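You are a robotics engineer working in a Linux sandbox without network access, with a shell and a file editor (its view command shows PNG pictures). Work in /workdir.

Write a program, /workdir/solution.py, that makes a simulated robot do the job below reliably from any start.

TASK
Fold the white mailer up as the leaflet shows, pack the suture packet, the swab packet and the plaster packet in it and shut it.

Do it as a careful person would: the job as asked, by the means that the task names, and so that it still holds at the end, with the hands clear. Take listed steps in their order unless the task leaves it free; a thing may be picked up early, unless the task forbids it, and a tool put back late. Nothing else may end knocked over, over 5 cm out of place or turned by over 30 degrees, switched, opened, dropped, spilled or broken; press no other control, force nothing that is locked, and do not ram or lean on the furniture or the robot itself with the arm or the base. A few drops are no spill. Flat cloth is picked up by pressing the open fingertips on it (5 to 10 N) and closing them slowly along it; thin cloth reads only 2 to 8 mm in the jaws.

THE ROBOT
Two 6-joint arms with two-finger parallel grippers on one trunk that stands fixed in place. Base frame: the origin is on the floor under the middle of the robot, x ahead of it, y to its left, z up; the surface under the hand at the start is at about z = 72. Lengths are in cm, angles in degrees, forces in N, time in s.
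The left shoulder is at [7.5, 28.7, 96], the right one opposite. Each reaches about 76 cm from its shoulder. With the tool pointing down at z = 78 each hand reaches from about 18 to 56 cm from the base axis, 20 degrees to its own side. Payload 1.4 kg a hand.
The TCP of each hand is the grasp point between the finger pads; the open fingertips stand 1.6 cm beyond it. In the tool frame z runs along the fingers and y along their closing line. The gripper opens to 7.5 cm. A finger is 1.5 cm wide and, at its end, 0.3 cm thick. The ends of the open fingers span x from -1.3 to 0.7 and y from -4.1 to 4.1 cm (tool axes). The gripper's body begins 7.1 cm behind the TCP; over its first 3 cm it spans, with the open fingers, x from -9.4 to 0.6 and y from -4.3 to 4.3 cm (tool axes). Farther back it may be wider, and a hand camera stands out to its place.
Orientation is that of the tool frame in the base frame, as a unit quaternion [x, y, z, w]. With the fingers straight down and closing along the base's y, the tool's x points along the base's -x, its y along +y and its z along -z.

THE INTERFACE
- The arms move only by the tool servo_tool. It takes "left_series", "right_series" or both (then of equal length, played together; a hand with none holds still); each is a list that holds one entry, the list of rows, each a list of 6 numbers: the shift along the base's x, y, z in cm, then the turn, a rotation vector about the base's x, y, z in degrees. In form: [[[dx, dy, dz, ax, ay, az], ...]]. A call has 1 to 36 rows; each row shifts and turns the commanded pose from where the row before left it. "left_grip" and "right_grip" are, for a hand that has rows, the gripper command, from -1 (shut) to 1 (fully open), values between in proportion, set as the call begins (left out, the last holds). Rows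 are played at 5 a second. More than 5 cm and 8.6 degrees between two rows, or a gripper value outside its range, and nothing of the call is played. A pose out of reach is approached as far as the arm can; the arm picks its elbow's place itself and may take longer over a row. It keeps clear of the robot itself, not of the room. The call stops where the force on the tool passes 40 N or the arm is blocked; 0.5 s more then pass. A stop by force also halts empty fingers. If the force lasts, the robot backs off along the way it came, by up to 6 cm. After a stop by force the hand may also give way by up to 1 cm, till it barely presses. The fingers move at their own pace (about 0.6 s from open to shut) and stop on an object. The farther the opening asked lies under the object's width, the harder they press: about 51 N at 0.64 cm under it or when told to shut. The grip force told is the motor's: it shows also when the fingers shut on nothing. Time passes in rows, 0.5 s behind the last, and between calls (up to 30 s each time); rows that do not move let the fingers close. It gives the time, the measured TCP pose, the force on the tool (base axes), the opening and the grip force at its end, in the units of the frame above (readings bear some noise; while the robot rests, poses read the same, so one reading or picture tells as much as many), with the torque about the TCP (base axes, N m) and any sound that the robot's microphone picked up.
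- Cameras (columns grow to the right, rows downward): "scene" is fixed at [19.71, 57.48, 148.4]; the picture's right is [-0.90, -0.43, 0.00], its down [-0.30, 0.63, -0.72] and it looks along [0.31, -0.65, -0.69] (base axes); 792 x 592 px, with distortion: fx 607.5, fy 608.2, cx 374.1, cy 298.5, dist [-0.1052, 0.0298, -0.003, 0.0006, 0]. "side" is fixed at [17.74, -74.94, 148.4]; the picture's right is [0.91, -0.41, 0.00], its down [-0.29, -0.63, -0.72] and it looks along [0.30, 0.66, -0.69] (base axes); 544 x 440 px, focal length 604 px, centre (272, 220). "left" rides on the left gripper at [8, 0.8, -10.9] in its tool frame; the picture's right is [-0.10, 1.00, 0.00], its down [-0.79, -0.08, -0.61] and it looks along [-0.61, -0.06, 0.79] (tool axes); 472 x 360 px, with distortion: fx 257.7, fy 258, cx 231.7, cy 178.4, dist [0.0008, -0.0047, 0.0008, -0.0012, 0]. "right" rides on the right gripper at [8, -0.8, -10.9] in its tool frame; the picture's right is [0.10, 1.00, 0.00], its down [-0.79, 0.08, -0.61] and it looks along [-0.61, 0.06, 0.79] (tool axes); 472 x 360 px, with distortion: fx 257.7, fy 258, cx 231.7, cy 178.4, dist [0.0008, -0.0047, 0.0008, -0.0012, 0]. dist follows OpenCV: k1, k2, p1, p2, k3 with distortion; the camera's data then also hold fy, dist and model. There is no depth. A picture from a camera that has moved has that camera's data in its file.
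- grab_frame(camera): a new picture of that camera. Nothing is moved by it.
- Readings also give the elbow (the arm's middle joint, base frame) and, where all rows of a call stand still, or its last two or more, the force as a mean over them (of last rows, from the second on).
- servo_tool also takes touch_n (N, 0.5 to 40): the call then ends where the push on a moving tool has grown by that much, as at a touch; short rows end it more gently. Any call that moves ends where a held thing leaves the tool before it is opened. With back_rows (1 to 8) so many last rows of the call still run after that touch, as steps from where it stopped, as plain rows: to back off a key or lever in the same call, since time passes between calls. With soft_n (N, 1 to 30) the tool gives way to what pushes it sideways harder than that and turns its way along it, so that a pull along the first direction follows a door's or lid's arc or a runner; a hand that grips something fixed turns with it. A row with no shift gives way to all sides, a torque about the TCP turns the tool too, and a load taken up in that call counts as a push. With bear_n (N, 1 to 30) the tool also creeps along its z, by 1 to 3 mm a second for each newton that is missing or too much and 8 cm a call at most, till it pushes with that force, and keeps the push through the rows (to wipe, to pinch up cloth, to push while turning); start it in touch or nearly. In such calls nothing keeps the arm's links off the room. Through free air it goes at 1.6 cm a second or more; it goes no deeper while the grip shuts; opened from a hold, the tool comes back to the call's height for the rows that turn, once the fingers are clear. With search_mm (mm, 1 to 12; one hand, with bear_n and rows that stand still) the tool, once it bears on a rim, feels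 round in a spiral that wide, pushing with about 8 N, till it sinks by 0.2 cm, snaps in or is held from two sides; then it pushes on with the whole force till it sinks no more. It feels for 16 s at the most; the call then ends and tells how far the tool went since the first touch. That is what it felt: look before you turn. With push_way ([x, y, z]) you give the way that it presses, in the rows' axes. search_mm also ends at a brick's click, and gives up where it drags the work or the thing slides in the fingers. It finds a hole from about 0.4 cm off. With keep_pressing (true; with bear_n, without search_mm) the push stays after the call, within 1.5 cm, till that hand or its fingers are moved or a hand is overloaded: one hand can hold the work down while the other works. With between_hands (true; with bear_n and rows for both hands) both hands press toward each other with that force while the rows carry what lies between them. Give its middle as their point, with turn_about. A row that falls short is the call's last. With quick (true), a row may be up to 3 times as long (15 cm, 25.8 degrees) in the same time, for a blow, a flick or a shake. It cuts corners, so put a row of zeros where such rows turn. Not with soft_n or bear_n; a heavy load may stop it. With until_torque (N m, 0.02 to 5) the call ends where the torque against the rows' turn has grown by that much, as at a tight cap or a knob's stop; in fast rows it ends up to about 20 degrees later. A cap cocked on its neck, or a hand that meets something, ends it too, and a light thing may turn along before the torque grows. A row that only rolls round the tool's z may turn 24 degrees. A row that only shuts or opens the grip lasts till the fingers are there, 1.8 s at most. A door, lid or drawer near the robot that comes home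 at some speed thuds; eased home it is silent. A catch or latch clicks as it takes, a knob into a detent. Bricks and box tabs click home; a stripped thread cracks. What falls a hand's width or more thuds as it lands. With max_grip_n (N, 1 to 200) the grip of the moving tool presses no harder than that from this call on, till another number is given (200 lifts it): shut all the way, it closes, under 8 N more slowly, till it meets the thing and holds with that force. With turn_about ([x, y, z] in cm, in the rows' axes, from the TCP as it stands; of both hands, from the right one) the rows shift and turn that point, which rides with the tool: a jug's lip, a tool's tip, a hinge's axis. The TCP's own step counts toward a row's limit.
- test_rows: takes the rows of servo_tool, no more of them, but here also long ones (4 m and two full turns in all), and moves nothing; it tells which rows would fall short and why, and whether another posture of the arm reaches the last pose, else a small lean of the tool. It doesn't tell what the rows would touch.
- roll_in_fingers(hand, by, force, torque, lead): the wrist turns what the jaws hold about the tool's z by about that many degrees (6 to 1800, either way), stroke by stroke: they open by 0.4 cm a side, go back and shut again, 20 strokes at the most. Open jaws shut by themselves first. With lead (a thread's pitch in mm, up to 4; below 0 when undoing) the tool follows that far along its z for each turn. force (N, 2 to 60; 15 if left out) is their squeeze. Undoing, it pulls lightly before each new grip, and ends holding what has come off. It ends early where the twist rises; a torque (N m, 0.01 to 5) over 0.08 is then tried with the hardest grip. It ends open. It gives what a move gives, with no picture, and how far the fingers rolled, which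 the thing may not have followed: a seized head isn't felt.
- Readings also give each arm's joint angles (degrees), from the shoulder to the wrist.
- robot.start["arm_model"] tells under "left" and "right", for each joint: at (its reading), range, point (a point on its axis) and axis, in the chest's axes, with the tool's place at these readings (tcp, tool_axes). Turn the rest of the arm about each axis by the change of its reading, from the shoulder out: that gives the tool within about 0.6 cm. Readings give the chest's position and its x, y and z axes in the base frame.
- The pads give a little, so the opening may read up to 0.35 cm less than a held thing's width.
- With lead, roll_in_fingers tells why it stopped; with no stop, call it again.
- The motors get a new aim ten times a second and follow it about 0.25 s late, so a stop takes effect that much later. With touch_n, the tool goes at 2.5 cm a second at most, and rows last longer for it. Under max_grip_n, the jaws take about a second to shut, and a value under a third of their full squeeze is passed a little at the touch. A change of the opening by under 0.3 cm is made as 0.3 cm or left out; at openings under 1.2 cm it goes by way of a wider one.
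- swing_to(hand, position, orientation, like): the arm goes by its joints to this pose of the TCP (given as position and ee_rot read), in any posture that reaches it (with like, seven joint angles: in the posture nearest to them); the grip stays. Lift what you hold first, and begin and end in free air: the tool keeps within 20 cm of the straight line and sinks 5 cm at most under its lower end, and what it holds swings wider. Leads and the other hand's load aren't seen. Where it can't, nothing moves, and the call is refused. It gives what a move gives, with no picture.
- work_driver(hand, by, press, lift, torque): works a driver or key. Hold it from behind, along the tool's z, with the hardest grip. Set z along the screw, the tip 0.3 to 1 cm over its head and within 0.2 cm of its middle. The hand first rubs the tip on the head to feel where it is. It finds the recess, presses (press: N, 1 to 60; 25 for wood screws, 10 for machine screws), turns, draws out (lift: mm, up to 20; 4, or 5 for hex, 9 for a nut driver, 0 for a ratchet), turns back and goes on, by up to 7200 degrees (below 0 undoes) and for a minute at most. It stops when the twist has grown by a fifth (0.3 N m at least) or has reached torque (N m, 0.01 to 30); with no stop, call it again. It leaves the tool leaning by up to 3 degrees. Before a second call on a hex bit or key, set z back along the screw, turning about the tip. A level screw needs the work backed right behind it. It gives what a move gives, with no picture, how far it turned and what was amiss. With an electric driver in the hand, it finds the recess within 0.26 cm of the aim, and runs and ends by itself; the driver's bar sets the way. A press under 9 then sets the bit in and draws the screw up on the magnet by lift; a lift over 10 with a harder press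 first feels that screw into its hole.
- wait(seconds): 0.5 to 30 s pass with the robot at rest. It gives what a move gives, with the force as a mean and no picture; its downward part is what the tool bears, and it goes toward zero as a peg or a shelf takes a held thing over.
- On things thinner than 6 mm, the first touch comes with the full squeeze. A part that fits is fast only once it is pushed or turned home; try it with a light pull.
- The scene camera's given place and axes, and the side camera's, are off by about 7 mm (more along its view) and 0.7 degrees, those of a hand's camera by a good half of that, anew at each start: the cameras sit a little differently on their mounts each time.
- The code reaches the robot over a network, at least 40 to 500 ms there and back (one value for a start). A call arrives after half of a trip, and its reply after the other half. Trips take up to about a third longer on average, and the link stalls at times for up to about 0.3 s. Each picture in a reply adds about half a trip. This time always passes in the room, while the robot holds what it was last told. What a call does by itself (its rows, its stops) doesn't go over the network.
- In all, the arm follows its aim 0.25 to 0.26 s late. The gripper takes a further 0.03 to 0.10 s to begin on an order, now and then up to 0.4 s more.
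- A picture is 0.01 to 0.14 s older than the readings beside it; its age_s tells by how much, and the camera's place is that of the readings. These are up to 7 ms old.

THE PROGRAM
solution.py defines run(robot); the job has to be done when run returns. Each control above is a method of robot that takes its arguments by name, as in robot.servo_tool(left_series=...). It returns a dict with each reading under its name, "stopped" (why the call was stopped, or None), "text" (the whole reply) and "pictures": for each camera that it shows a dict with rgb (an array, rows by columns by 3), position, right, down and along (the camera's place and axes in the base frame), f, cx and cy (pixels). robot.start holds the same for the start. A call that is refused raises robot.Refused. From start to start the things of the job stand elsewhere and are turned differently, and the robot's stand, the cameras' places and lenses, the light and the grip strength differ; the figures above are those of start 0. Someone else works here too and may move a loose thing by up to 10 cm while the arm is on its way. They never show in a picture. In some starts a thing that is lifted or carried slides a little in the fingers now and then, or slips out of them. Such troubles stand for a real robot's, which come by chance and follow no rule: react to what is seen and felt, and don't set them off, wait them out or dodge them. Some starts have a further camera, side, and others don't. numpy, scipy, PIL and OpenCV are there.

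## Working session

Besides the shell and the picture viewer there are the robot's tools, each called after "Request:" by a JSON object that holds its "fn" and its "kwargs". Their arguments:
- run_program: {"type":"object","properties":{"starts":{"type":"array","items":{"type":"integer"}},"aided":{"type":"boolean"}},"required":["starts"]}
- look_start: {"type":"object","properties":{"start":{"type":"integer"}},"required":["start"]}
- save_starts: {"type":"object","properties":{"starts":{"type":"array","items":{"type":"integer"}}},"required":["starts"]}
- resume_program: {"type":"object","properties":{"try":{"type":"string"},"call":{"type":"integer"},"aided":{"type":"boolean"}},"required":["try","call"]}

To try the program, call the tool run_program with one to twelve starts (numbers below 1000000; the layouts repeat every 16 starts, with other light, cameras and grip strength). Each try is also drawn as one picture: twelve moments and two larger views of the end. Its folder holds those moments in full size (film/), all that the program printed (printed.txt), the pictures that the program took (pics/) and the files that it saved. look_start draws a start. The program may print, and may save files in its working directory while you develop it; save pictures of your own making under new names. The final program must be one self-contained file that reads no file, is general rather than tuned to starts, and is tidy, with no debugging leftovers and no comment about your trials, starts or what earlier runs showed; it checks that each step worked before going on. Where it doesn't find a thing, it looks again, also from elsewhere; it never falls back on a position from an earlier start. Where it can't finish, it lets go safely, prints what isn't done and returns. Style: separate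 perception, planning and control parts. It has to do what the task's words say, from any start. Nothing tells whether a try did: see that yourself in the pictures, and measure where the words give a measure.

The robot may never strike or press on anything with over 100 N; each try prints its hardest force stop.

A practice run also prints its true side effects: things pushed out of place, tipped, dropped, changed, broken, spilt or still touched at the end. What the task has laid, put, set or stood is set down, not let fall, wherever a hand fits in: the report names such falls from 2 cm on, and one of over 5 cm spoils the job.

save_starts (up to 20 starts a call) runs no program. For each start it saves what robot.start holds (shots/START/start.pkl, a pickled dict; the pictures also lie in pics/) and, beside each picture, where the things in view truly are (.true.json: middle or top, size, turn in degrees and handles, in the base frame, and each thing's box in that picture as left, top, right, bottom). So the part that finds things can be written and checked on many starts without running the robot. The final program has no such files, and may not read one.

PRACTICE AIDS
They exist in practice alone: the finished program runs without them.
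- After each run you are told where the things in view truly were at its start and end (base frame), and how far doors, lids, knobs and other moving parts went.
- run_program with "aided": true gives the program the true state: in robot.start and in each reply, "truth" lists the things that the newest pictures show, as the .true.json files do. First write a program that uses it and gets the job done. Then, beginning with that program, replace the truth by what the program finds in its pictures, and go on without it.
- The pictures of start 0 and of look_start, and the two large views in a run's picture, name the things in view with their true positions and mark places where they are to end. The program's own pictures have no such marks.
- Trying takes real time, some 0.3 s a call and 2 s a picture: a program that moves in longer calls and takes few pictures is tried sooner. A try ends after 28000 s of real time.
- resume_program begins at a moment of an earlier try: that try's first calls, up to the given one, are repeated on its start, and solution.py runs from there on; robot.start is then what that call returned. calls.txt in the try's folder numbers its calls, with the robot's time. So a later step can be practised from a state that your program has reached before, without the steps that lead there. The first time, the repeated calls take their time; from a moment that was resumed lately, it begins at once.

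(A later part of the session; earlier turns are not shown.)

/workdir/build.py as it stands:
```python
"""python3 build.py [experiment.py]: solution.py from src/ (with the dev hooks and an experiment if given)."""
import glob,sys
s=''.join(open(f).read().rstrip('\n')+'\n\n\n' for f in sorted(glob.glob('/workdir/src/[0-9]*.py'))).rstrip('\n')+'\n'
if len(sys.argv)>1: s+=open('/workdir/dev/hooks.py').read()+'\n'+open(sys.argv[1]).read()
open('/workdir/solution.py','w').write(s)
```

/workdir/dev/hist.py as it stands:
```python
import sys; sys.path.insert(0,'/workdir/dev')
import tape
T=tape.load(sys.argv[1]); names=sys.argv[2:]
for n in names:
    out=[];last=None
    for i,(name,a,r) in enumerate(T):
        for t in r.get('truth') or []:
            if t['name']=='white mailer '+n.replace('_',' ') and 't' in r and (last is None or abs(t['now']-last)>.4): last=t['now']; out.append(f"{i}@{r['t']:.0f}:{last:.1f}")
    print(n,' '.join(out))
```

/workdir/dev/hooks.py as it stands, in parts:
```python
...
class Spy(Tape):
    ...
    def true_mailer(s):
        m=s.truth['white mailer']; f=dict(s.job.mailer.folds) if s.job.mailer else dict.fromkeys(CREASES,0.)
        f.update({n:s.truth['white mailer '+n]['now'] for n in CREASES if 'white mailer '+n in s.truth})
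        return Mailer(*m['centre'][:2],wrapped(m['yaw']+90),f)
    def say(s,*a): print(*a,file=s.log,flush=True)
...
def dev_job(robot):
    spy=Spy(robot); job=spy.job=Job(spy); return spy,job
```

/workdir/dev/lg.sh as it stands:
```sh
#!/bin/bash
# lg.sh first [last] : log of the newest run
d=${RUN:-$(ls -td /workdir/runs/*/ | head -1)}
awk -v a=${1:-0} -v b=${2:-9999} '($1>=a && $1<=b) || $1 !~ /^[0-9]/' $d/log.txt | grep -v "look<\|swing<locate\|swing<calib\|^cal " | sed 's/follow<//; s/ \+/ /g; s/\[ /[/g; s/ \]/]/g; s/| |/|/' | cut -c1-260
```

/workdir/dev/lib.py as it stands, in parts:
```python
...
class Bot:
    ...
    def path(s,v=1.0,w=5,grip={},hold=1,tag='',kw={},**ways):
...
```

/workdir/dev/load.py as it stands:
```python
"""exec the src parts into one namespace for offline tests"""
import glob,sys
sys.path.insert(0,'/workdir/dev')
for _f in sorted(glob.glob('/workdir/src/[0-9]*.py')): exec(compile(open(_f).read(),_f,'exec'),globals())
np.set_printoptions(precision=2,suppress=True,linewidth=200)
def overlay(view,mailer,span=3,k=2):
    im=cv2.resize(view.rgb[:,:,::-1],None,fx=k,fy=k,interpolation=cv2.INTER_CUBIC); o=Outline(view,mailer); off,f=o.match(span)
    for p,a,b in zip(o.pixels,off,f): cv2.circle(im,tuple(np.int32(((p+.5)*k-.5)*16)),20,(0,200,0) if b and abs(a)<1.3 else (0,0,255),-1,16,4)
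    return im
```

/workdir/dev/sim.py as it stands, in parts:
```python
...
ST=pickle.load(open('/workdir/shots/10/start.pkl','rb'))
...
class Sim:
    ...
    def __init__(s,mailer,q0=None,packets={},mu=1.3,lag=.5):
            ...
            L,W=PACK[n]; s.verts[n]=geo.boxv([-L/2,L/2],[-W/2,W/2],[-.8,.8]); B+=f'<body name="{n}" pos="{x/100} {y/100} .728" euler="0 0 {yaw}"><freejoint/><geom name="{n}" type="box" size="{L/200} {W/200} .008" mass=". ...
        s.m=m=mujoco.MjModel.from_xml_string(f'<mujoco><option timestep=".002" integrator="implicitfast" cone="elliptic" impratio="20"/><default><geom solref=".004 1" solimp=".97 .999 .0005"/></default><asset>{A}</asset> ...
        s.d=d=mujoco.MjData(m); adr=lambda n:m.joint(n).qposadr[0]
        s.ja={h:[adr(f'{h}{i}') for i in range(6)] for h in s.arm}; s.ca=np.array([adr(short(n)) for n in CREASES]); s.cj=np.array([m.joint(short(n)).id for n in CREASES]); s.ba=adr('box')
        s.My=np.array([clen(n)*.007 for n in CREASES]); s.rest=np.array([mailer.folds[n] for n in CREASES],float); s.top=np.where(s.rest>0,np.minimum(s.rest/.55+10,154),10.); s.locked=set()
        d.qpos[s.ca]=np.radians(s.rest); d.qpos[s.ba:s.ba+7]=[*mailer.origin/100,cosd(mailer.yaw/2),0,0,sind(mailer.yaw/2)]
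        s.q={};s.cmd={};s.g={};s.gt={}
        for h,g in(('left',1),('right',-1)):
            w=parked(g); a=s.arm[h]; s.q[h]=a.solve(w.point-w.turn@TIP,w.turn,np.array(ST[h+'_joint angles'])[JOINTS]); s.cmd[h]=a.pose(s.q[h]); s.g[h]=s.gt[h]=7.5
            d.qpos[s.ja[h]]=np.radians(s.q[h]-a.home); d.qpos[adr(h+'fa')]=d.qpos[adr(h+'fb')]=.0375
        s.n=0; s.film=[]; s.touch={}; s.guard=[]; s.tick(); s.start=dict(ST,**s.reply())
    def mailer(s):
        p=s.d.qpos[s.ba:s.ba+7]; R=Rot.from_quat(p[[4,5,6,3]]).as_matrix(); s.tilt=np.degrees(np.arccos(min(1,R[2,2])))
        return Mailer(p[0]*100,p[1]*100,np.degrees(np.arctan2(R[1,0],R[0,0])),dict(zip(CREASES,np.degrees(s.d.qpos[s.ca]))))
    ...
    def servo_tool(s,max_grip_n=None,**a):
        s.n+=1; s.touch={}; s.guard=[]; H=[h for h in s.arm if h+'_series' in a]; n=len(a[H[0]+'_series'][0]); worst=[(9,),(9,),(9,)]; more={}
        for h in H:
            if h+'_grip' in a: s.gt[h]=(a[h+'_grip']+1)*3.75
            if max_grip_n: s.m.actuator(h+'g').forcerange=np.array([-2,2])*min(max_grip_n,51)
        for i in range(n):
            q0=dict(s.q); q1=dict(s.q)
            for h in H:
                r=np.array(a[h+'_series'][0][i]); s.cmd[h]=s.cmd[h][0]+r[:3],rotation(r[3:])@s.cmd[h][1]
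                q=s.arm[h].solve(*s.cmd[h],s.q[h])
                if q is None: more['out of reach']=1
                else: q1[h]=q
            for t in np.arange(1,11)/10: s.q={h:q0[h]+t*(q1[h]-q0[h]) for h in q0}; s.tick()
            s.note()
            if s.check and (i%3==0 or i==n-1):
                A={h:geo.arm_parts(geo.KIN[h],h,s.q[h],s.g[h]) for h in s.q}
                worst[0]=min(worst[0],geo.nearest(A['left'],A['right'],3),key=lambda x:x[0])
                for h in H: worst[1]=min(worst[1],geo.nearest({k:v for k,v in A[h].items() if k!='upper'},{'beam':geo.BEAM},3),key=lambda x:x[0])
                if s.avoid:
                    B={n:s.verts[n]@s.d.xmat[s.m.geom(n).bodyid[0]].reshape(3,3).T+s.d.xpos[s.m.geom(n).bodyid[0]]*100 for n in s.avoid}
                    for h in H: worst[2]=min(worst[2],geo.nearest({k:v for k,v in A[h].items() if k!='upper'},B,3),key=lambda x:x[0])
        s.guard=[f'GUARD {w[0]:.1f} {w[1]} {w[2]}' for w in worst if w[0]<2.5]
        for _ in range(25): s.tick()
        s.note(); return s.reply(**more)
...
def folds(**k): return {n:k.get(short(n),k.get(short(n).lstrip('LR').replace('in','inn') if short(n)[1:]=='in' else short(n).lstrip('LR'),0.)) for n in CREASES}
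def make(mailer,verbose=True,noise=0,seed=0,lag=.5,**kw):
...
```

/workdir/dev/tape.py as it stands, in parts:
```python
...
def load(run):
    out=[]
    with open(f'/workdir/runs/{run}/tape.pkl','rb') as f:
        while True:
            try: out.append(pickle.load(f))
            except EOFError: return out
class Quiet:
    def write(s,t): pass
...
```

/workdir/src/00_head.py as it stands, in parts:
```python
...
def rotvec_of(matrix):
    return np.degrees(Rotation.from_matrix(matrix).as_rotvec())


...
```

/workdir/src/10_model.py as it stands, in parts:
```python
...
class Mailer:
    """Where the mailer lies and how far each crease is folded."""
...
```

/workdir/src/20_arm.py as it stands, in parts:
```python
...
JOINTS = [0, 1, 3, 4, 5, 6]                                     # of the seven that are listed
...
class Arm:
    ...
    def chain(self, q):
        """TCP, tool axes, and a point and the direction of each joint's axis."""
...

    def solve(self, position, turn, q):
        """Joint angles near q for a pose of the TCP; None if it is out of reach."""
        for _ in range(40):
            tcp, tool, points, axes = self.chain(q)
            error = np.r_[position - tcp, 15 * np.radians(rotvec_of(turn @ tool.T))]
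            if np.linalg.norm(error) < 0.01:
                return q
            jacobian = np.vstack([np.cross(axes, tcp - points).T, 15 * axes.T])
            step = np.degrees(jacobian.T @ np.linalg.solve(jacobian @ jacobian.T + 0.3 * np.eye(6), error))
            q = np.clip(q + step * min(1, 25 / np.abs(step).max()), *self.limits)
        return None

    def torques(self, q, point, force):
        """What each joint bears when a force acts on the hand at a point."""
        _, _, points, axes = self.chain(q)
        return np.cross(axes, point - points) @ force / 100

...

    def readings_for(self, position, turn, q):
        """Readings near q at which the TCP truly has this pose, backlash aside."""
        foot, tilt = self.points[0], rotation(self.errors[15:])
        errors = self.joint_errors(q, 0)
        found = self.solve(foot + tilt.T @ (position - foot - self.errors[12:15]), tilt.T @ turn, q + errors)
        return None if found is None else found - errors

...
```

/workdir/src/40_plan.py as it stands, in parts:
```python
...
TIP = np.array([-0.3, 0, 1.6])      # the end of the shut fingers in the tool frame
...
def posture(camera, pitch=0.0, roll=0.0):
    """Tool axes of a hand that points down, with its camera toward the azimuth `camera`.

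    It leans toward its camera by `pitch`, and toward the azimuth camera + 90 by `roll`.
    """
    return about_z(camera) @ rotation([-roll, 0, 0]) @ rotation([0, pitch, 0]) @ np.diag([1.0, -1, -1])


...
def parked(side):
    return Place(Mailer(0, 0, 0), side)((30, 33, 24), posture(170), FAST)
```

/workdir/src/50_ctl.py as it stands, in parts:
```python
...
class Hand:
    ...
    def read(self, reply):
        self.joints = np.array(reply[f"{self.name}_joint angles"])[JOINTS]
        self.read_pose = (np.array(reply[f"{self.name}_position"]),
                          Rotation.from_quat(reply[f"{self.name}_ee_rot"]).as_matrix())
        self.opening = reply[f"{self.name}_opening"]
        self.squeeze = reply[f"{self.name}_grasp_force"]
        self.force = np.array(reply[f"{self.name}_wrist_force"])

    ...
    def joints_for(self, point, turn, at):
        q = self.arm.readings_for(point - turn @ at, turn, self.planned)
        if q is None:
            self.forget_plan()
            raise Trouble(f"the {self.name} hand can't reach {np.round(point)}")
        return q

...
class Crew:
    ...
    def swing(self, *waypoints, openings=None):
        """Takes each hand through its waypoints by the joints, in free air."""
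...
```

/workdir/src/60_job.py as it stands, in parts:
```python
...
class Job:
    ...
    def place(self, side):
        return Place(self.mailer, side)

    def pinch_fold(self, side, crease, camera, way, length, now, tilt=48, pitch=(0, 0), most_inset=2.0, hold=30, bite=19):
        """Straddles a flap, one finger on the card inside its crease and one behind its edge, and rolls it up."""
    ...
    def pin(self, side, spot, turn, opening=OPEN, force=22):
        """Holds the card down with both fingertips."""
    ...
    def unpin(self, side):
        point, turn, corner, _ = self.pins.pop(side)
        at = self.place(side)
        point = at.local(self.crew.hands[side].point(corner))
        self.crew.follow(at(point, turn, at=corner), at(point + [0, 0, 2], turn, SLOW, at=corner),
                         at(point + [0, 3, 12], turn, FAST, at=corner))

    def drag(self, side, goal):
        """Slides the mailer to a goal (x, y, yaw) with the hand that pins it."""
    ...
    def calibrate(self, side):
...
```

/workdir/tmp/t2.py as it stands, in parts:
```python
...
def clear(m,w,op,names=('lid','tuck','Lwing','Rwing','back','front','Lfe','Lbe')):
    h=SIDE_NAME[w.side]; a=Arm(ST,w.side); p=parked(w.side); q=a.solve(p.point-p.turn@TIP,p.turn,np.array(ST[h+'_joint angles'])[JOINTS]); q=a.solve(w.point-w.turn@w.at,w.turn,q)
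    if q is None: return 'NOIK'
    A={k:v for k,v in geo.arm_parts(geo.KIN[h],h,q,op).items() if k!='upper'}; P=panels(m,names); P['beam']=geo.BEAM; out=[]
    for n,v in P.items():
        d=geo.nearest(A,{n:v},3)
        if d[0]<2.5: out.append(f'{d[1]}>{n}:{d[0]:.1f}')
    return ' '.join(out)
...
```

```bash
cd /workdir && cat > dev/e2.py <<'E'
def run(robot):
    spy,job=dev_job(robot); crew=job.crew
    def locate(side=None): job.mailer=spy.true_mailer()
    w0=crew.wait
    def wait(s):
        while s>0: w0(min(s,30)); s-=30
    crew.wait=wait
    try:
        locate(); crew.swing(parked(1),parked(-1))
        spy.say('cal',job.calibrate(1))
        job.pin(1,(0,0),posture(180),force=10); job.drag(1,np.array([37,0,0.])); job.unpin(1); locate(1)
        for k in range(5):
            now=job.mailer.folds['front wall']
            if now>50: break
            crew.swing(job.place(1)((-8,8,14),posture(90,25))); job.pinch_fold(1,(-5.4,5.5),90,-1,6.3,now,48,(0,20),hold=.5); locate()
        for hold in(30,90,180):
            for k in range(3): crew.wait(30)
            locate(); now=job.mailer.folds['front wall']
            job.pinch_fold(1,(-5.4,5.5),90,-1,6.3,now,48,(0,20),hold=hold); locate()
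        for k in range(6): crew.wait(30)
    except Trouble as e: print('TROUBLE',e)
E
python3 build.py dev/e2.py
```

```text
(no output)
```

Request:
{"fn": "run_program", "kwargs": {"starts": [3], "aided": true}}

```text
start 3: the program ran to its end; ended at 146 s after 60 calls; force stops 0; side effects: kit box is still touched; kit box front is still touched; picture: runs/032_start3/film.png
truly, at the start (base frame, cm): white mailer middle [35.3, 5.6, 72.1], turned -92.0 degrees; suture packet middle [37.5, 37.2, 72.8], turned 17.0 degrees; white mailer inside top [35.7, 5.6, 72.3], turned -92.0 degrees; swab packet middle [58.9, 28.5, 72.8], turned -123.0 degrees; plaster packet middle [42.7, -40.2, 72.8], turned -45.0 degrees; suture hank middle [33.8, 58.1, 75.7], turned -90.0 degrees; suture hank middle [33.8, 55.1, 75.7], turned -90.0 degrees; suture hank middle [33.8, 61.1, 75.7], turned -90.0 degrees; suture hank middle [33.8, 52.1, 75.7], turned -90.0 degrees; suture hank middle [33.8, 49.1, 75.7], turned -90.0 degrees; suture hank middle [33.8, 46.1, 75.7], turned -90.0 degrees; hank block middle [33.8, 53.5, 73.4], turned -90.0 degrees; white mailer right front ear middle [26.6, -5.5, 72.1], turned to -0.0 degrees (shut 90.0, open 0.0); domed lid middle [48.3, 55.0, 75.5], turned -90.0 degrees; white mailer right outer wall middle [34.9, -6.9, 72.1], turned to -0.0 degrees (shut 90.0, open 0.0); white mailer right wall top middle [34.8, -10.4, 72.1], turned to 0.0 degrees (shut 90.0, open 0.0)
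truly, at the end (base frame, cm): white mailer middle [37.8, 1.3, 72.2], turned -90.0 degrees; suture packet middle [37.5, 37.2, 72.8], turned 17.0 degrees; white mailer inside top [38.2, 1.3, 72.3], turned -90.0 degrees; swab packet middle [58.9, 28.5, 72.8], turned -123.0 degrees; plaster packet middle [42.7, -40.2, 72.8], turned -45.0 degrees; white mailer left front ear middle [34.4, 12.6, 74.3], turned to 0.0 degrees (shut 90.0, open 0.0); white mailer front wall middle [34.5, 1.3, 74.4], turned to 133.2 degrees (shut 90.0, open 0.0); white mailer left outer wall middle [37.8, 13.8, 72.2], turned to 0.1 degrees (shut 90.0, open 0.0); white mailer left wall top middle [37.8, 17.2, 72.2], turned to -0.0 degrees (shut 90.0, open 0.0); white mailer left back ear middle [46.2, 12.6, 72.2], turned to 0.0 degrees (shut 90.0, open 0.0); white mailer left inner wall middle [37.8, 20.7, 72.2], turned to -0.0 degrees (shut 90.0, open 0.0); white mailer back wall middle [46.3, 1.3, 72.1], turned to -0.0 degrees (shut 90.0, open 0.0); white mailer right front ear middle [34.4, -10.1, 74.3], turned to 0.0 degrees (shut 90.0, open 0.0); white mailer right outer wall middle [37.8, -11.2, 72.2], turned to 0.0 degrees (shut 90.0, open 0.0); white mailer left lid wing middle [54.7, 11.8, 72.2], turned to 0.0 degrees (shut 90.0, open 0.0); white mailer right back ear middle [46.2, -10.1, 72.2], turned to 0.0 degrees (shut 90.0, open 0.0)
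truly, parts that move: white mailer right front ear turns from 90 (shut) to 0 (open) degrees: -0 at the start, -0 to -0 on the way, 0 at the end; white mailer right outer wall turns from 90 (shut) to 0 (open) degrees: -0 at the start, -0 to 0.1 on the way, 0 at the end; white mailer right wall top turns from 90 (shut) to 0 (open) degrees: 0 at the start, 0 to 0 on the way, 0 at the end; white mailer left inner wall turns from 90 (shut) to 0 (open) degrees: 0 at the start, 0 to 0 on the way, -0 at the end; white mailer left wall top turns from 90 (shut) to 0 (open) degrees: 0 at the start, 0 to 0 on the way, -0 at the end; white mailer left front ear turns from 90 (shut) to 0 (open) degrees: -0 at the start, -0 to -0 on the way, 0 at the end; white mailer left outer wall turns from 90 (shut) to 0 (open) degrees: -0 at the start, -0 to 0.1 on the way, 0.1 at the end; white mailer right inner wall turns from 90 (shut) to 0 (open) degrees: 0 at the start, 0 to 0 on the way, 0 at the end
TROUBLE the left hand can't reach [34.  7. 72.]
```

```bash
cd /workdir && dev/lg.sh 33 | tail -30
```

```text
33 t90 swing<pinch_fold box 37.1 0.9 0 | l [-8.2 5.7 8.2] F[2 -3 0] op7.5
34 t94 approach box 37.1 0.9 0 | l [-4.2 5.5 1.9] F[-1 0 -2] op7.5
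35 t97 pinch_fold box 37.1 0.9 0 | l [-4.5 6.2 0.1] F[0 -1 -27] op7.5
36 t100 pinch_fold box 37.1 0.9 0 | l [-4.4 6.1 0.1] F[0 3 -20] op6.8 g11
37 t101 pinch_fold box 37.1 0.9 0 | front=34 | l [-4.6 6.1 0.2] F[3 1 -23] op6.6 g10
38 t104 pinch_fold box 37.1 0.9 0 | front=44 | l [-4.7 6.1 0.2] F[3 1 -22] op6.4 g8
39 t105 pinch_fold box 37.1 0.9 0 | front=55 | l [-5.2 6.1 0.3] F[5 0 -20] op5.8 g7
40 t107 pinch_fold box 37.4 0.9 0 | front=62 | l [-5.7 6.1 0.5] F[4 1 -18] op5.3 g12
41 t109 pinch_fold box 37.4 0.9 0 | front=73 | l [-5.7 5.8 0.6] F[5 2 -17] op5.1 g9
42 t111 pinch_fold box 37.4 0.9 0 | front=83 | l [-5.5 5.5 0.8] F[5 1 -16] op4.9 g8
43 t112 pinch_fold box 37.4 0.9 0 | l [-5.5 5.6 0.8] F[6 1 -16] op4.9 g8
44 t113 pinch_fold box 37.4 0.9 0 | l [-5.5 5.6 0.8] F[6 1 -18] op4.9 g8
45 t114 pinch_fold box 37.4 0.9 0 | l [-5.5 5.6 0.8] F[6 2 -16] op4.9 g8
46 t116 pinch_fold box 37.4 0.9 0 | l [-5.5 5.5 0.8] F[4 1 -16] op4.9 g8
47 t117 pinch_fold box 37.4 0.9 0 | front=47 | l [-5.4 5.7 0.5] F[-3 2 -3] op6.9
48 t119 pinch_fold box 37.5 1.0 -1 | l [-5.3 5.8 0.5] F[-3 3 0] op7.5
49 t120 pinch_fold box 37.6 1.2 -1 | l [-4.9 5.8 0.3] F[-4 2 2] op7.5
50 t123 pinch_fold box 37.7 1.2 -2 | l [-4.3 5.7 9.4] F[-1 -1 2] op7.5
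51 t125 swing<<module> box 37.7 1.2 -2 | l [-7.9 7.9 14.1] F[-3 3 0] op7.5
52 t128 swing<pinch_fold box 37.7 1.2 -2 | l [-7.2 5.7 8.3] F[3 -4 -1] op7.5
53 t132 approach box 37.7 1.2 -2 | l [-3.4 5.5 1.8] F[-1 0 -2] op7.5
54 t135 pinch_fold box 37.7 1.2 -2 | l [-3.5 6.1 0.1] F[1 -2 -27] op7.5
55 t138 pinch_fold box 37.5 1.1 -2 | front=65 | l [-3.8 6.3 0.1] F[-1 1 -20] op4.4 g2
56 t140 pinch_fold box 37.5 1.1 -2 | front=82 | l [-3.7 6.1 0.1] F[4 1 -23] op3.6
57 t141 pinch_fold box 37.5 1.1 -2 | front=97 | l [-3.8 6.1 0.3] F[4 -1 -21] op2.7
58 t143 pinch_fold box 37.5 1.1 -2 | front=113 | l [-3.9 6.2 0.4] F[3 0 -20] op1.9 g2
59 t144 pinch_fold box 37.5 1.1 -2 | front=125 | l [-4.4 6.2 0.5] F[4 1 -17] op1.1 g4
60 t146 pinch_fold box 37.8 1.3 0 | front=133 | l [-5.1 6.2 0.7] F[5 0 -17] op0.3 g8
```

```bash
cd /workdir && dev/lg.sh 22 32 | tail; cat > tmp/t3.py <<'E'
import sys; sys.path.insert(0,'/workdir/dev')
import tape,numpy as np
T=tape.load('032_start3')
for i in(36,42,56,58,59,60): print(i,T[i][2]['left_joint angles'])
E
python3 tmp/t3.py
```

```text
23 t63 swing<pinch_fold box 36.8 0.9 1 | l [-8.4 5.5 8.1] F[2 -4 -1] op7.5
24 t68 approach box 36.8 0.9 1 | l [-4.7 5.6 1.8] F[-1 0 -2] op7.5
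25 t70 pinch_fold box 36.8 0.9 1 | l [-4.7 6.2 0.1] F[0 -1 -26] op7.5
26 t73 pinch_fold box 36.5 0.8 1 | l [-4.7 6.2 0.1] F[3 3 -20] op6.9 g15
27 t78 pinch_fold box 36.6 0.8 1 | front=52 | l [-5.7 6.3 0.8] F[6 0 -16] op5.8 g13
28 t79 pinch_fold box 36.6 0.8 1 | front=22 | l [-5.5 6.4 0.5] F[-3 2 -3] op7.5
29 t80 pinch_fold box 36.8 0.9 0 | l [-5.5 6.2 0.5] F[-3 2 -1] op7.5
30 t82 pinch_fold box 37.0 0.9 0 | l [-5. 6.1 0.3] F[-4 2 0] op7.5
31 t84 pinch_fold box 37.1 0.9 0 | l [-4.1 6.1 9.3] F[-1 0 1] op7.5
32 t87 swing<<module> box 37.1 0.9 0 | l [-8. 7.9 14.1] F[-3 2 0] op7.5
36 [49.3, 38.9, 0.0, 112.0, 29.2, 89.2, -36.6]
42 [29.0, 70.1, 0.0, 63.2, 84.1, 50.7, -63.0]
56 [42.1, 44.8, 0.0, 100.2, 40.1, 82.3, -46.5]
58 [35.0, 55.5, 0.0, 82.2, 58.6, 70.1, -54.4]
59 [31.9, 63.3, 0.0, 71.0, 70.1, 63.6, -58.7]
60 [29.5, 72.5, 0.0, 58.3, 82.6, 58.4, -62.2]
```

```bash
cd /workdir && python3 - <<'E'
import re
p='src/20_arm.py'; s=open(p).read()
a=s.index('    def solve(self'); b=s.index('    def torques(')
s=s[:a]+'''    def solve(self, point, turn, q, at=np.zeros(3)):
        """Joint angles near q that bring the hand's point `at` to a pose; None if it is out of reach.

        Where a joint is at the end of its range, the hand may lean a little off the wanted turn.
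        """
        low, high = self.limits + [[3], [-3]]
        for lever in (15, 1.5):
            for _ in range(25):
                tcp, tool, points, axes = self.chain(q)
                reached, twist = tcp + tool @ at, rotvec_of(turn @ tool.T)
                error = np.r_[point - reached, lever * np.radians(twist)]
                if np.linalg.norm(error) < 0.01:
                    return q
                jacobian = np.vstack([np.cross(axes, reached - points).T, lever * axes.T])
                for _ in range(2):
                    step = np.degrees(jacobian.T @ np.linalg.solve(jacobian @ jacobian.T + 0.3 * np.eye(6), error))
                    jacobian[:, (q <= low) & (step < 0) | (q >= high) & (step > 0)] = 0
                q = np.clip(q + step * min(1, 25 / (np.abs(step).max() + 1e-9)), low, high)
                if np.abs(step).max() < 0.003:
                    break
        return q if np.linalg.norm(point - reached) < 0.2 and np.linalg.norm(twist) < 12 else None

'''+s[b:]
s=s.replace('''    def readings_for(self, position, turn, q):
        """Readings near q at which the TCP truly has this pose, backlash aside."""''','''    def readings_for(self, point, turn, q, at):
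        """Readings near q at which the hand's point `at` truly has this pose, backlash aside."""''')
s=s.replace('''        found = self.solve(foot + tilt.T @ (position - foot - self.errors[12:15]), tilt.T @ turn, q + errors)
''','''        found = self.solve(foot + tilt.T @ (point - foot - self.errors[12:15]), tilt.T @ turn, q + errors, at,
                           self.limits + errors)
''')
s=s.replace("def solve(self, point, turn, q, at=np.zeros(3)):","def solve(self, point, turn, q, at, limits):").replace("low, high = self.limits + [[3], [-3]]","low, high = limits + [[2], [-2]]")
open(p,'w').write(s)
p='src/50_ctl.py'; s=open(p).read()
s=s.replace("self.arm.readings_for(point - turn @ at, turn, self.planned)","self.arm.readings_for(point, turn, self.planned, at)")
open(p,'w').write(s)
p='dev/sim.py'; s=open(p).read()
s=s.replace("a.solve(w.point-w.turn@TIP,w.turn,np.array(ST[h+'_joint angles'])[JOINTS])","a.solve(w.point,w.turn,np.array(ST[h+'_joint angles'])[JOINTS],TIP,a.limits)").replace("q=s.arm[h].solve(*s.cmd[h],s.q[h])","q=s.arm[h].solve(*s.cmd[h],s.q[h],np.zeros(3),s.arm[h].limits+[[-2],[2]])")
open(p,'w').write(s)
p='tmp/t2.py'; s=open(p).read()
s=s.replace("q=a.solve(p.point-p.turn@TIP,p.turn,np.array(ST[h+'_joint angles'])[JOINTS]); q=a.solve(w.point-w.turn@w.at,w.turn,q)","q=a.solve(p.point,p.turn,np.array(ST[h+'_joint angles'])[JOINTS],TIP,a.limits); q=a.solve(w.point,w.turn,q,w.at,a.limits)")
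open(p,'w').write(s)
E
cat > tmp/t3.py <<'E'
import sys; sys.path.insert(0,'/workdir/dev')
from sim import *
sim,job=make(Mailer(38.5,1.3,0,folds(front=47)),mu=.8)
job.crew.swing(job.place(1)((-8,8,14),posture(90,25))); job.pinch_fold(1,(-5.4,5.5),90,-1,6.3,47,48,(0,20),hold=1); print(job.crew.hands[1].joints)
E
time python3 tmp/t3.py | cut -c1-150| tail -12; python3 build.py dev/e2.py; echo "032_start3 50" > dev/resume.txt
```

```text
9 t19 box 39.0 1.5 2.4 | front=125 | l.fa0>floor:87.9 l.fa0>front:38.2 l.fa1>front:24.8 l.fa2>front:9.2 l.fb0>front:5.9 l.fb1>front:10.3 l.fb2>front:1
10 t20 box 39.4 1.7 4.4 | front=132 | l.fa0>floor:171.6 l.fa0>front:148.2 l.fa1>front:28.1 l.fa2>front:11.0 l.fb1>front:8.8 l.fb2>front:22.4 
11 t22 box 39.9 2.1 7.8 TILT4 | front=136 Lfe=-4 Lbe=4 Lout=4 Lwing=2 | l.fa0>floor:126.9 l.fa0>front:104.7 l.fa1>front:26.1 l.fa2>front:7.2 l.fb1>fro
12 t22 box 40.0 2.2 8.2 TILT4 |  | l.fa0>floor:55.7 l.fa0>front:27.9 l.fa1>front:17.4 l.fa2>front:8.8 l.fb1>front:11.1 l.fb2>front:12.8 l.fb0>front:1.
13 t23 box 40.0 2.2 8.4 TILT4 |  | l.fa0>floor:35.5 l.fa0>front:15.8 l.fa1>front:11.9 l.fa2>front:6.8 l.fb0>front:1.9 l.fb1>front:7.4 l.fb2>front:10.3
14 t24 box 40.0 2.2 8.4 TILT4 |  | l.fa0>floor:30.4 l.fa0>front:14.1 l.fa1>front:10.4 l.fa2>front:7.0 l.fb0>front:2.2 l.fb1>front:7.2 l.fb2>front:10.0
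15 t25 box 40.0 2.2 8.4 TILT4 |  | l.fa0>floor:27.8 l.fa0>front:12.2 l.fa1>front:9.6 l.fa2>front:6.2 l.fb0>front:2.6 l.fb1>front:9.4 l.fb2>front:10.4 
16 t26 box 40.0 2.2 8.3 TILT3 |  | l.fa0>floor:24.7 l.fa0>front:10.8 l.fa1>front:8.8 l.fa2>front:5.9 l.fb0>front:2.6 l.fb1>front:9.3 l.fb2>front:6.7 
17 t27 box 40.1 2.3 8.9 | front=118 Lfe=0 Lbe=0 Lout=0 Lwing=0 | l.fa0>floor:10.0 l.fb2>front:2.1 
18 t28 box 40.2 2.2 9.0 | front=91 | l.fa0>floor:3.8 l.fb2>front:1.8 
19 t30 box 40.6 2.1 8.9 | front=74 | l.fa0>floor:2.7 
[ 43.9   32.26  97.3   52.45  85.22 -46.11]
real	0m10.949s
user	0m10.516s
sys	0m0.216s
```

Request:
{"fn": "resume_program", "kwargs": {"try": "runs/032_start3", "call": 50, "aided": true}}

```text
start 3: the program ran to its end; ended at 1041 s after 99 calls; force stops 0; side effects: none; picture: runs/033_start3/film.png
truly, at the start (base frame, cm): white mailer middle [35.3, 5.6, 72.1], turned -92.0 degrees; suture packet middle [37.5, 37.2, 72.8], turned 17.0 degrees; white mailer inside top [35.7, 5.6, 72.3], turned -92.0 degrees; swab packet middle [58.9, 28.5, 72.8], turned -123.0 degrees; plaster packet middle [42.7, -40.2, 72.8], turned -45.0 degrees; suture hank middle [33.8, 58.1, 75.7], turned -90.0 degrees; suture hank middle [33.8, 55.1, 75.7], turned -90.0 degrees; suture hank middle [33.8, 61.1, 75.7], turned -90.0 degrees; suture hank middle [33.8, 52.1, 75.7], turned -90.0 degrees; suture hank middle [33.8, 49.1, 75.7], turned -90.0 degrees; suture hank middle [33.8, 46.1, 75.7], turned -90.0 degrees; hank block middle [33.8, 53.5, 73.4], turned -90.0 degrees; white mailer right front ear middle [26.6, -5.5, 72.1], turned to -0.0 degrees (shut 90.0, open 0.0); domed lid middle [48.3, 55.0, 75.5], turned -90.0 degrees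; white mailer right outer wall middle [34.9, -6.9, 72.1], turned to -0.0 degrees (shut 90.0, open 0.0); white mailer right wall top middle [34.8, -10.4, 72.1], turned to 0.0 degrees (shut 90.0, open 0.0)
truly, at the end (base frame, cm): white mailer middle [44.0, 3.3, 72.2], turned -83.0 degrees; suture packet middle [37.5, 37.2, 72.8], turned 17.0 degrees; white mailer inside top [44.4, 3.3, 72.3], turned -83.0 degrees; swab packet middle [58.9, 28.5, 72.8], turned -123.0 degrees; plaster packet middle [42.7, -40.2, 72.8], turned -45.0 degrees; white mailer front wall middle [38.2, 2.6, 75.2], turned to 81.0 degrees (shut 90.0, open 0.0); white mailer left front ear middle [36.8, 13.9, 75.1], turned to -1.4 degrees (shut 90.0, open 0.0); white mailer left outer wall middle [42.6, 15.7, 72.2], turned to 0.4 degrees (shut 90.0, open 0.0); white mailer left wall top middle [42.2, 19.2, 72.2], turned to -0.0 degrees (shut 90.0, open 0.0); white mailer right front ear middle [39.5, -8.7, 75.1], turned to -0.9 degrees (shut 90.0, open 0.0); white mailer left inner wall middle [41.8, 22.6, 72.2], turned to -0.0 degrees (shut 90.0, open 0.0); white mailer left back ear middle [51.1, 15.5, 72.2], turned to 1.3 degrees (shut 90.0, open 0.0); white mailer back wall middle [52.5, 4.3, 72.2], turned to -0.0 degrees (shut 90.0, open 0.0); white mailer right outer wall middle [45.5, -9.1, 72.2], turned to 0.0 degrees (shut 90.0, open 0.0); white mailer right wall top middle [45.9, -12.6, 72.2], turned to -0.0 degrees (shut 90.0, open 0.0); white mailer right back ear middle [53.7, -7.0, 72.2], turned to 0.0 degrees (shut 90.0, open 0.0)
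truly, parts that move: white mailer right front ear turns from 90 (shut) to 0 (open) degrees: -0 at the start, -3.9 to -0 on the way, -0.9 at the end; white mailer right outer wall turns from 90 (shut) to 0 (open) degrees: -0 at the start, -0 to 0.2 on the way, 0 at the end; white mailer right wall top turns from 90 (shut) to 0 (open) degrees: 0 at the start, 0 to 0 on the way, -0 at the end; white mailer left inner wall turns from 90 (shut) to 0 (open) degrees: 0 at the start, 0 to 0 on the way, -0 at the end; white mailer left wall top turns from 90 (shut) to 0 (open) degrees: 0 at the start, 0 to 0 on the way, -0 at the end; white mailer left front ear turns from 90 (shut) to 0 (open) degrees: -0 at the start, -3.9 to -0 on the way, -1.4 at the end; white mailer left outer wall turns from 90 (shut) to 0 (open) degrees: -0 at the start, -0 to 2.5 on the way, 0.4 at the end; white mailer right inner wall turns from 90 (shut) to 0 (open) degrees: 0 at the start, 0 to 0 on the way, 0 at the end
TAPE DIFFERS at call 20
```

```bash
cd /workdir && python3 dev/hist.py 033_start3 front_wall; dev/lg.sh 51 | grep -v wait | cut -c1-130 | head -60
```

```text
front_wall 2@6:-0.0 27@78:51.6 28@79:21.9 36@100:22.4 37@101:34.0 38@104:44.1 39@105:54.8 40@107:62.3 41@109:72.9 42@111:83.1 44@113:83.5 47@117:46.6 55@145:65.1 56@147:82.5 57@149:97.5 58@150:113.6 59@152:124.4 60@154:132.9 61@156:136.5 67@163:115.1 68@164:85.0 69@166:80.5 78@274:88.1 79@276:105.3 80@278:129.3 81@280:124.6 82@282:133.0 83@283:135.3 89@321:115.0 90@322:85.5 91@324:80.5 100@432:85.0 101@434:100.9 102@435:125.7 104@438:133.5 105@440:135.5 110@477:136.1 112@538:136.5 113@540:115.2 114@541:87.3 115@542:81.0 124@651:86.1 125@653:102.3 126@654:126.6 127@656:125.4 128@658:129.9 129@659:132.0 135@726:132.7 137@788:133.3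 140@851:112.4 141@852:86.0 142@854:81.0
51 t133 swing<<module> box 37.7 1.2 -2 | l [-7.9 7.9 14.1] F[-2 2 0] op7.5
52 t136 swing<pinch_fold box 37.7 1.2 -2 | l [-7.2 5.5 8.4] F[2 -3 0] op7.5
53 t140 approach box 37.7 1.2 -2 | l [-3.5 5.6 1.8] F[-1 0 -1] op7.5
54 t143 pinch_fold box 37.7 1.2 -2 | l [-3.5 6. 0.1] F[2 -1 -27] op7.5
55 t145 pinch_fold box 37.5 1.1 -2 | front=65 | l [-3.8 6.1 0.1] F[0 1 -20] op4.4 g1
56 t147 pinch_fold box 37.5 1.1 -2 | front=82 | l [-3.7 6. 0.2] F[3 1 -22] op3.5
57 t149 pinch_fold box 37.5 1.1 -2 | front=98 | l [-3.8 6.1 0.2] F[2 0 -20] op2.6
58 t150 pinch_fold box 37.5 1.1 -2 | front=114 | l [-3.9 6.2 0.3] F[4 0 -20] op1.8 g2
59 t152 pinch_fold box 37.5 1.1 -2 | front=124 | l [-4.5 6.1 0.5] F[5 1 -17] op1.0 g3
60 t154 pinch_fold box 37.9 1.3 1 | front=133 | l [-5.1 6.2 0.6] F[6 1 -15] op0.3 g13
61 t156 pinch_fold box 38.4 1.6 3 | front=136 Lfe=-4 Rfe=-4 | l [-5.2 6.1 0.8] F[6 1 -15] op0.3 g14
62 t157 pinch_fold box 38.4 1.6 3 | l [-5.2 6. 0.8] F[6 1 -15] op0.3 g14
63 t158 pinch_fold box 38.4 1.6 3 | l [-5.2 6.1 0.7] F[5 1 -15] op0.3 g14
64 t159 pinch_fold box 38.4 1.6 3 | l [-5.2 6.1 0.7] F[5 1 -15] op0.3 g14
65 t160 pinch_fold box 38.4 1.6 3 | l [-5.2 6.1 0.7] F[6 0 -15] op0.3 g14
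67 t163 pinch_fold box 38.9 1.6 2 | front=115 Lfe=-1 Rfe=-1 | l [-5.1 6.1 0.5] F[-4 2 -2] op2.3
68 t164 pinch_fold box 39.2 1.5 2 | front=85 | l [-5.1 6.3 0.5] F[-4 1 -2] op4.2
69 t166 pinch_fold box 39.5 1.5 1 | front=80 | l [-4.9 6.1 0.3] F[-4 2 1] op6.2
70 t168 pinch_fold box 39.6 1.5 1 | l [-4. 5.8 9.4] F[-1 -1 2] op7.5
74 t262 swing<pinch_fold box 39.6 1.5 1 | l [-6.7 5.1 8.6] F[0 0 -2] op7.5
75 t267 approach box 39.6 1.5 1 | l [-3.4 5.6 1.8] F[-1 0 -1] op7.5
76 t270 pinch_fold box 39.6 1.5 1 | l [-3.6 6.1 0.1] F[0 -1 -27] op7.5
77 t272 pinch_fold box 39.2 1.4 1 | l [-3.6 6.2 0.1] F[-1 1 -20] op3.9
78 t274 pinch_fold box 39.2 1.4 1 | front=88 | l [-3.6 6. 0.2] F[1 0 -23] op3.0
79 t276 pinch_fold box 39.1 1.4 1 | front=105 | l [-3.7 6.1 0.3] F[2 1 -22] op2.0
80 t278 pinch_fold box 39.1 1.4 1 | front=129 | l [-3.9 6.1 0.4] F[2 0 -20] op1.3 g6
81 t280 pinch_fold box 39.2 1.4 1 | front=125 | l [-5. 6.2 0.5] F[6 0 -18] op0.5
82 t282 pinch_fold box 39.7 1.7 4 | front=133 | l [-5.2 6.1 0.7] F[8 1 -16] op0.3 g12
83 t283 pinch_fold box 40.3 2.1 8 | front=135 | l [-5.2 6.2 0.7] F[1 3 -14] op0.3 g14
84 t285 pinch_fold box 40.3 2.1 8 | l [-5.2 6.2 0.7] F[0 5 -15] op0.3 g14
85 t286 pinch_fold box 40.3 2.1 8 | l [-5.2 6.1 0.7] F[0 4 -15] op0.3 g14
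86 t287 pinch_fold box 40.3 2.1 8 | l [-5.2 6.1 0.7] F[1 4 -14] op0.3 g15
87 t289 pinch_fold box 40.3 2.1 8 | l [-5.1 6.2 0.7] F[1 3 -16] op0.3 g14
89 t321 pinch_fold box 40.4 2.1 4 | front=115 | l [-5. 6.1 0.5] F[-5 3 -3] op2.3
90 t322 pinch_fold box 40.5 2.1 3 | front=86 | l [-5.1 6.1 0.5] F[-4 2 -1] op4.2
91 t324 pinch_fold box 40.8 2.1 3 | front=80 | l [-4.9 6. 0.3] F[-5 2 -1] op6.2
92 t326 pinch_fold box 41.2 2.1 2 | l [-4.1 5.6 9.3] F[0 -2 2] op7.5
96 t420 swing<pinch_fold box 41.2 2.1 2 | l [-7.2 5.6 8.1] F[-1 -1 -1] op7.5
97 t425 approach box 41.2 2.1 2 | l [-3.3 5.5 1.7] F[1 -1 -2] op7.5
98 t427 pinch_fold box 41.2 2.1 2 | l [-3.6 6.1 0.1] F[0 -1 -27] op7.5
99 t430 pinch_fold box 40.9 2.0 3 | l [-3.6 6.2 0.1] F[-1 2 -19] op4.2
100 t432 pinch_fold box 40.8 1.9 3 | front=85 | l [-3.5 6.2 0.2] F[2 1 -22] op3.3
101 t434 pinch_fold box 40.8 1.9 3 | front=101 | l [-3.6 6.2 0.3] F[3 0 -21] op2.4
102 t435 pinch_fold box 40.8 1.9 3 | front=126 | l [-3.7 6.3 0.4] F[3 0 -20] op1.5 g7
103 t437 pinch_fold box 40.8 1.9 3 | l [-4.7 6.3 0.5] F[5 0 -18] op0.7 g3
104 t438 pinch_fold box 41.1 2.1 5 | front=134 | l [-4.9 6.2 0.7] F[7 1 -17] op0.3 g21
105 t440 pinch_fold box 41.6 2.5 8 | l [-5.1 6.1 0.8] F[4 2 -16] op0.3 g21
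106 t441 pinch_fold box 41.6 2.5 8 | front=136 | l [-5. 6.1 0.8] F[2 4 -16] op0.3 g21
107 t443 pinch_fold box 41.6 2.5 8 | l [-5. 6.1 0.9] F[2 1 -16] op0.3 g21
108 t444 pinch_fold box 41.6 2.5 8 | l [-5. 6.1 0.9] F[2 2 -15] op0.3 g21
109 t446 pinch_fold box 41.6 2.5 8 | l [-5. 6.1 0.9] F[2 4 -16] op0.3 g21
113 t540 pinch_fold box 41.6 2.4 4 | front=115 | l [-4.9 6.1 0.6] F[-4 3 -3] op2.2
114 t541 pinch_fold box 41.7 2.4 4 | front=87 | l [-4.8 6.2 0.5] F[-5 3 -1] op4.2
115 t542 pinch_fold box 42.2 2.4 3 | front=81 | l [-4.8 6. 0.3] F[-3 2 0] op6.2
116 t545 pinch_fold box 42.4 2.5 3 | l [-3.8 5.7 9.3] F[0 -1 2] op7.5
120 t639 swing<pinch_fold box 42.4 2.5 3 | l [-7.2 5.5 8.2] F[-1 0 -2] op7.5
121 t643 approach box 42.4 2.5 3 | l [-3.3 5.4 1.8] F[-1 -1 -2] op7.5
122 t646 pinch_fold box 42.4 2.5 3 | l [-3.6 6. 0.1] F[1 -1 -27] op7.5
123 t649 pinch_fold box 42.1 2.3 3 | l [-3.9 6.2 0.1] F[-3 1 -20] op4.0 g2
124 t651 pinch_fold box 42.1 2.3 3 | front=86 | l [-3.8 6.1 0.2] F[1 1 -24] op3.0
```

```bash
cd /workdir && for r in 021 022 023 024 025 026 027 028 029; do echo $r $(python3 dev/hist.py ${r}_start3 front_wall left_front_ear 2>/dev/null| cut -c1-230); done; grep -h "front=14\|back=14" runs/02*/log.txt | cut -c1-200 | head -5; RUN=runs/030_start3 dev/lg.sh 92 104 | cut -c1-200
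```

```text
021 front_wall 2@6:-0.0 45@121:2.0 left_front_ear 1@4:-0.0
022 front_wall 2@6:-0.0 44@127:10.2 45@130:3.9 left_front_ear 1@4:-0.0
023 front_wall 2@6:-0.0 45@127:4.9 46@128:12.6 48@131:2.6 left_front_ear 1@4:-0.0
024 front_wall 2@6:-0.0 46@126:12.4 48@133:9.5 52@144:10.5 53@148:67.2 54@150:32.2 67@190:31.8 left_front_ear 1@4:-0.0 68@195:0.7
025 front_wall 2@6:-0.0 left_front_ear 1@4:-0.0
026 front_wall 2@6:-0.0 49@143:43.9 50@144:16.9 left_front_ear 1@4:-0.0
027 front_wall 2@6:-0.0 49@143:43.9 50@144:16.9 left_front_ear 1@4:-0.0
028 front_wall 2@6:-0.0 49@137:8.5 51@144:6.8 60@165:7.9 61@170:73.2 62@171:66.9 63@176:34.6 104@301:34.1 117@342:48.4 118@353:47.8 119@357:34.6 125@374:36.2 left_front_ear 1@4:-0.0 125@374:103.1 127@391:60.2
029 front_wall 2@6:-0.0 46@131:8.1 56@157:59.3 57@159:26.4 65@180:27.3 66@181:40.5 67@183:52.3 68@185:63.7 69@186:72.8 70@188:84.0 71@190:102.9 left_front_ear 1@4:-0.0
86 t228 grip<pinch_up box 35.1 1.7 3 | back=14 Lbe=1 | l [ 7.8 11.   2.3] e[ 0.5  0.1 -0.2] r[-2.1 -1.   0.9] F[-5 -1 -9] op6.2
86 t228 grip<pinch_up box 35.1 1.7 3 | back=14 Lbe=1 | l [ 7.8 11.   2.3] e[ 0.5  0.1 -0.2] r[-2.1 -1.   0.9] F[-5 -1 -9] op6.2
92 t223 swing<back_wall box 37.6 1.3 0 | l [18.1 17.2 13.7] F[3 0 -1] op0.0
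93 t231 back_wall box 37.6 1.2 -1 T4 | back=20 Rout=2 | l [22.3 7.2 6.1] F[-5 -1 2] op0.0
94 t238 back_wall box 37.6 1.3 0 T5 | back=91 lid=11 Rtop=3 Rwing=-31 | l [4.3 6.4 17.8] F[2 -1 -1] op0.0
95 t242 back_wall box 37.6 1.3 0 | lid=25 Rbe=-4 Rout=-0 Rtop=0 Rwing=-17 | l [-8.8 6. 7.5] F[-2 -3 -7] op0.0
96 t253 wait<back_wall box 37.5 1.3 0 | 
97 t259 back_wall box 37.6 1.3 0 | back=135 lid=18 | l [9.6 17. 17.5] F[6 1 0] op0.0
102 t272 unpin box 36.8 2.3 -6 | Rbe=-1 Rwing=-12 | r [2.6 19. 12.6] F[1 0 3] op7.5
103 t276 swing<<module> box 36.8 2.3 -6 | back=82 lid=12 | r [-3. 35.6 24.2] F[1 1 2] op7.5
104 t279 swing<pin box 36.8 2.3 -6 | back=78 | l [-0.4 0.9 12.3] F[3 -3 1] op7.5
```

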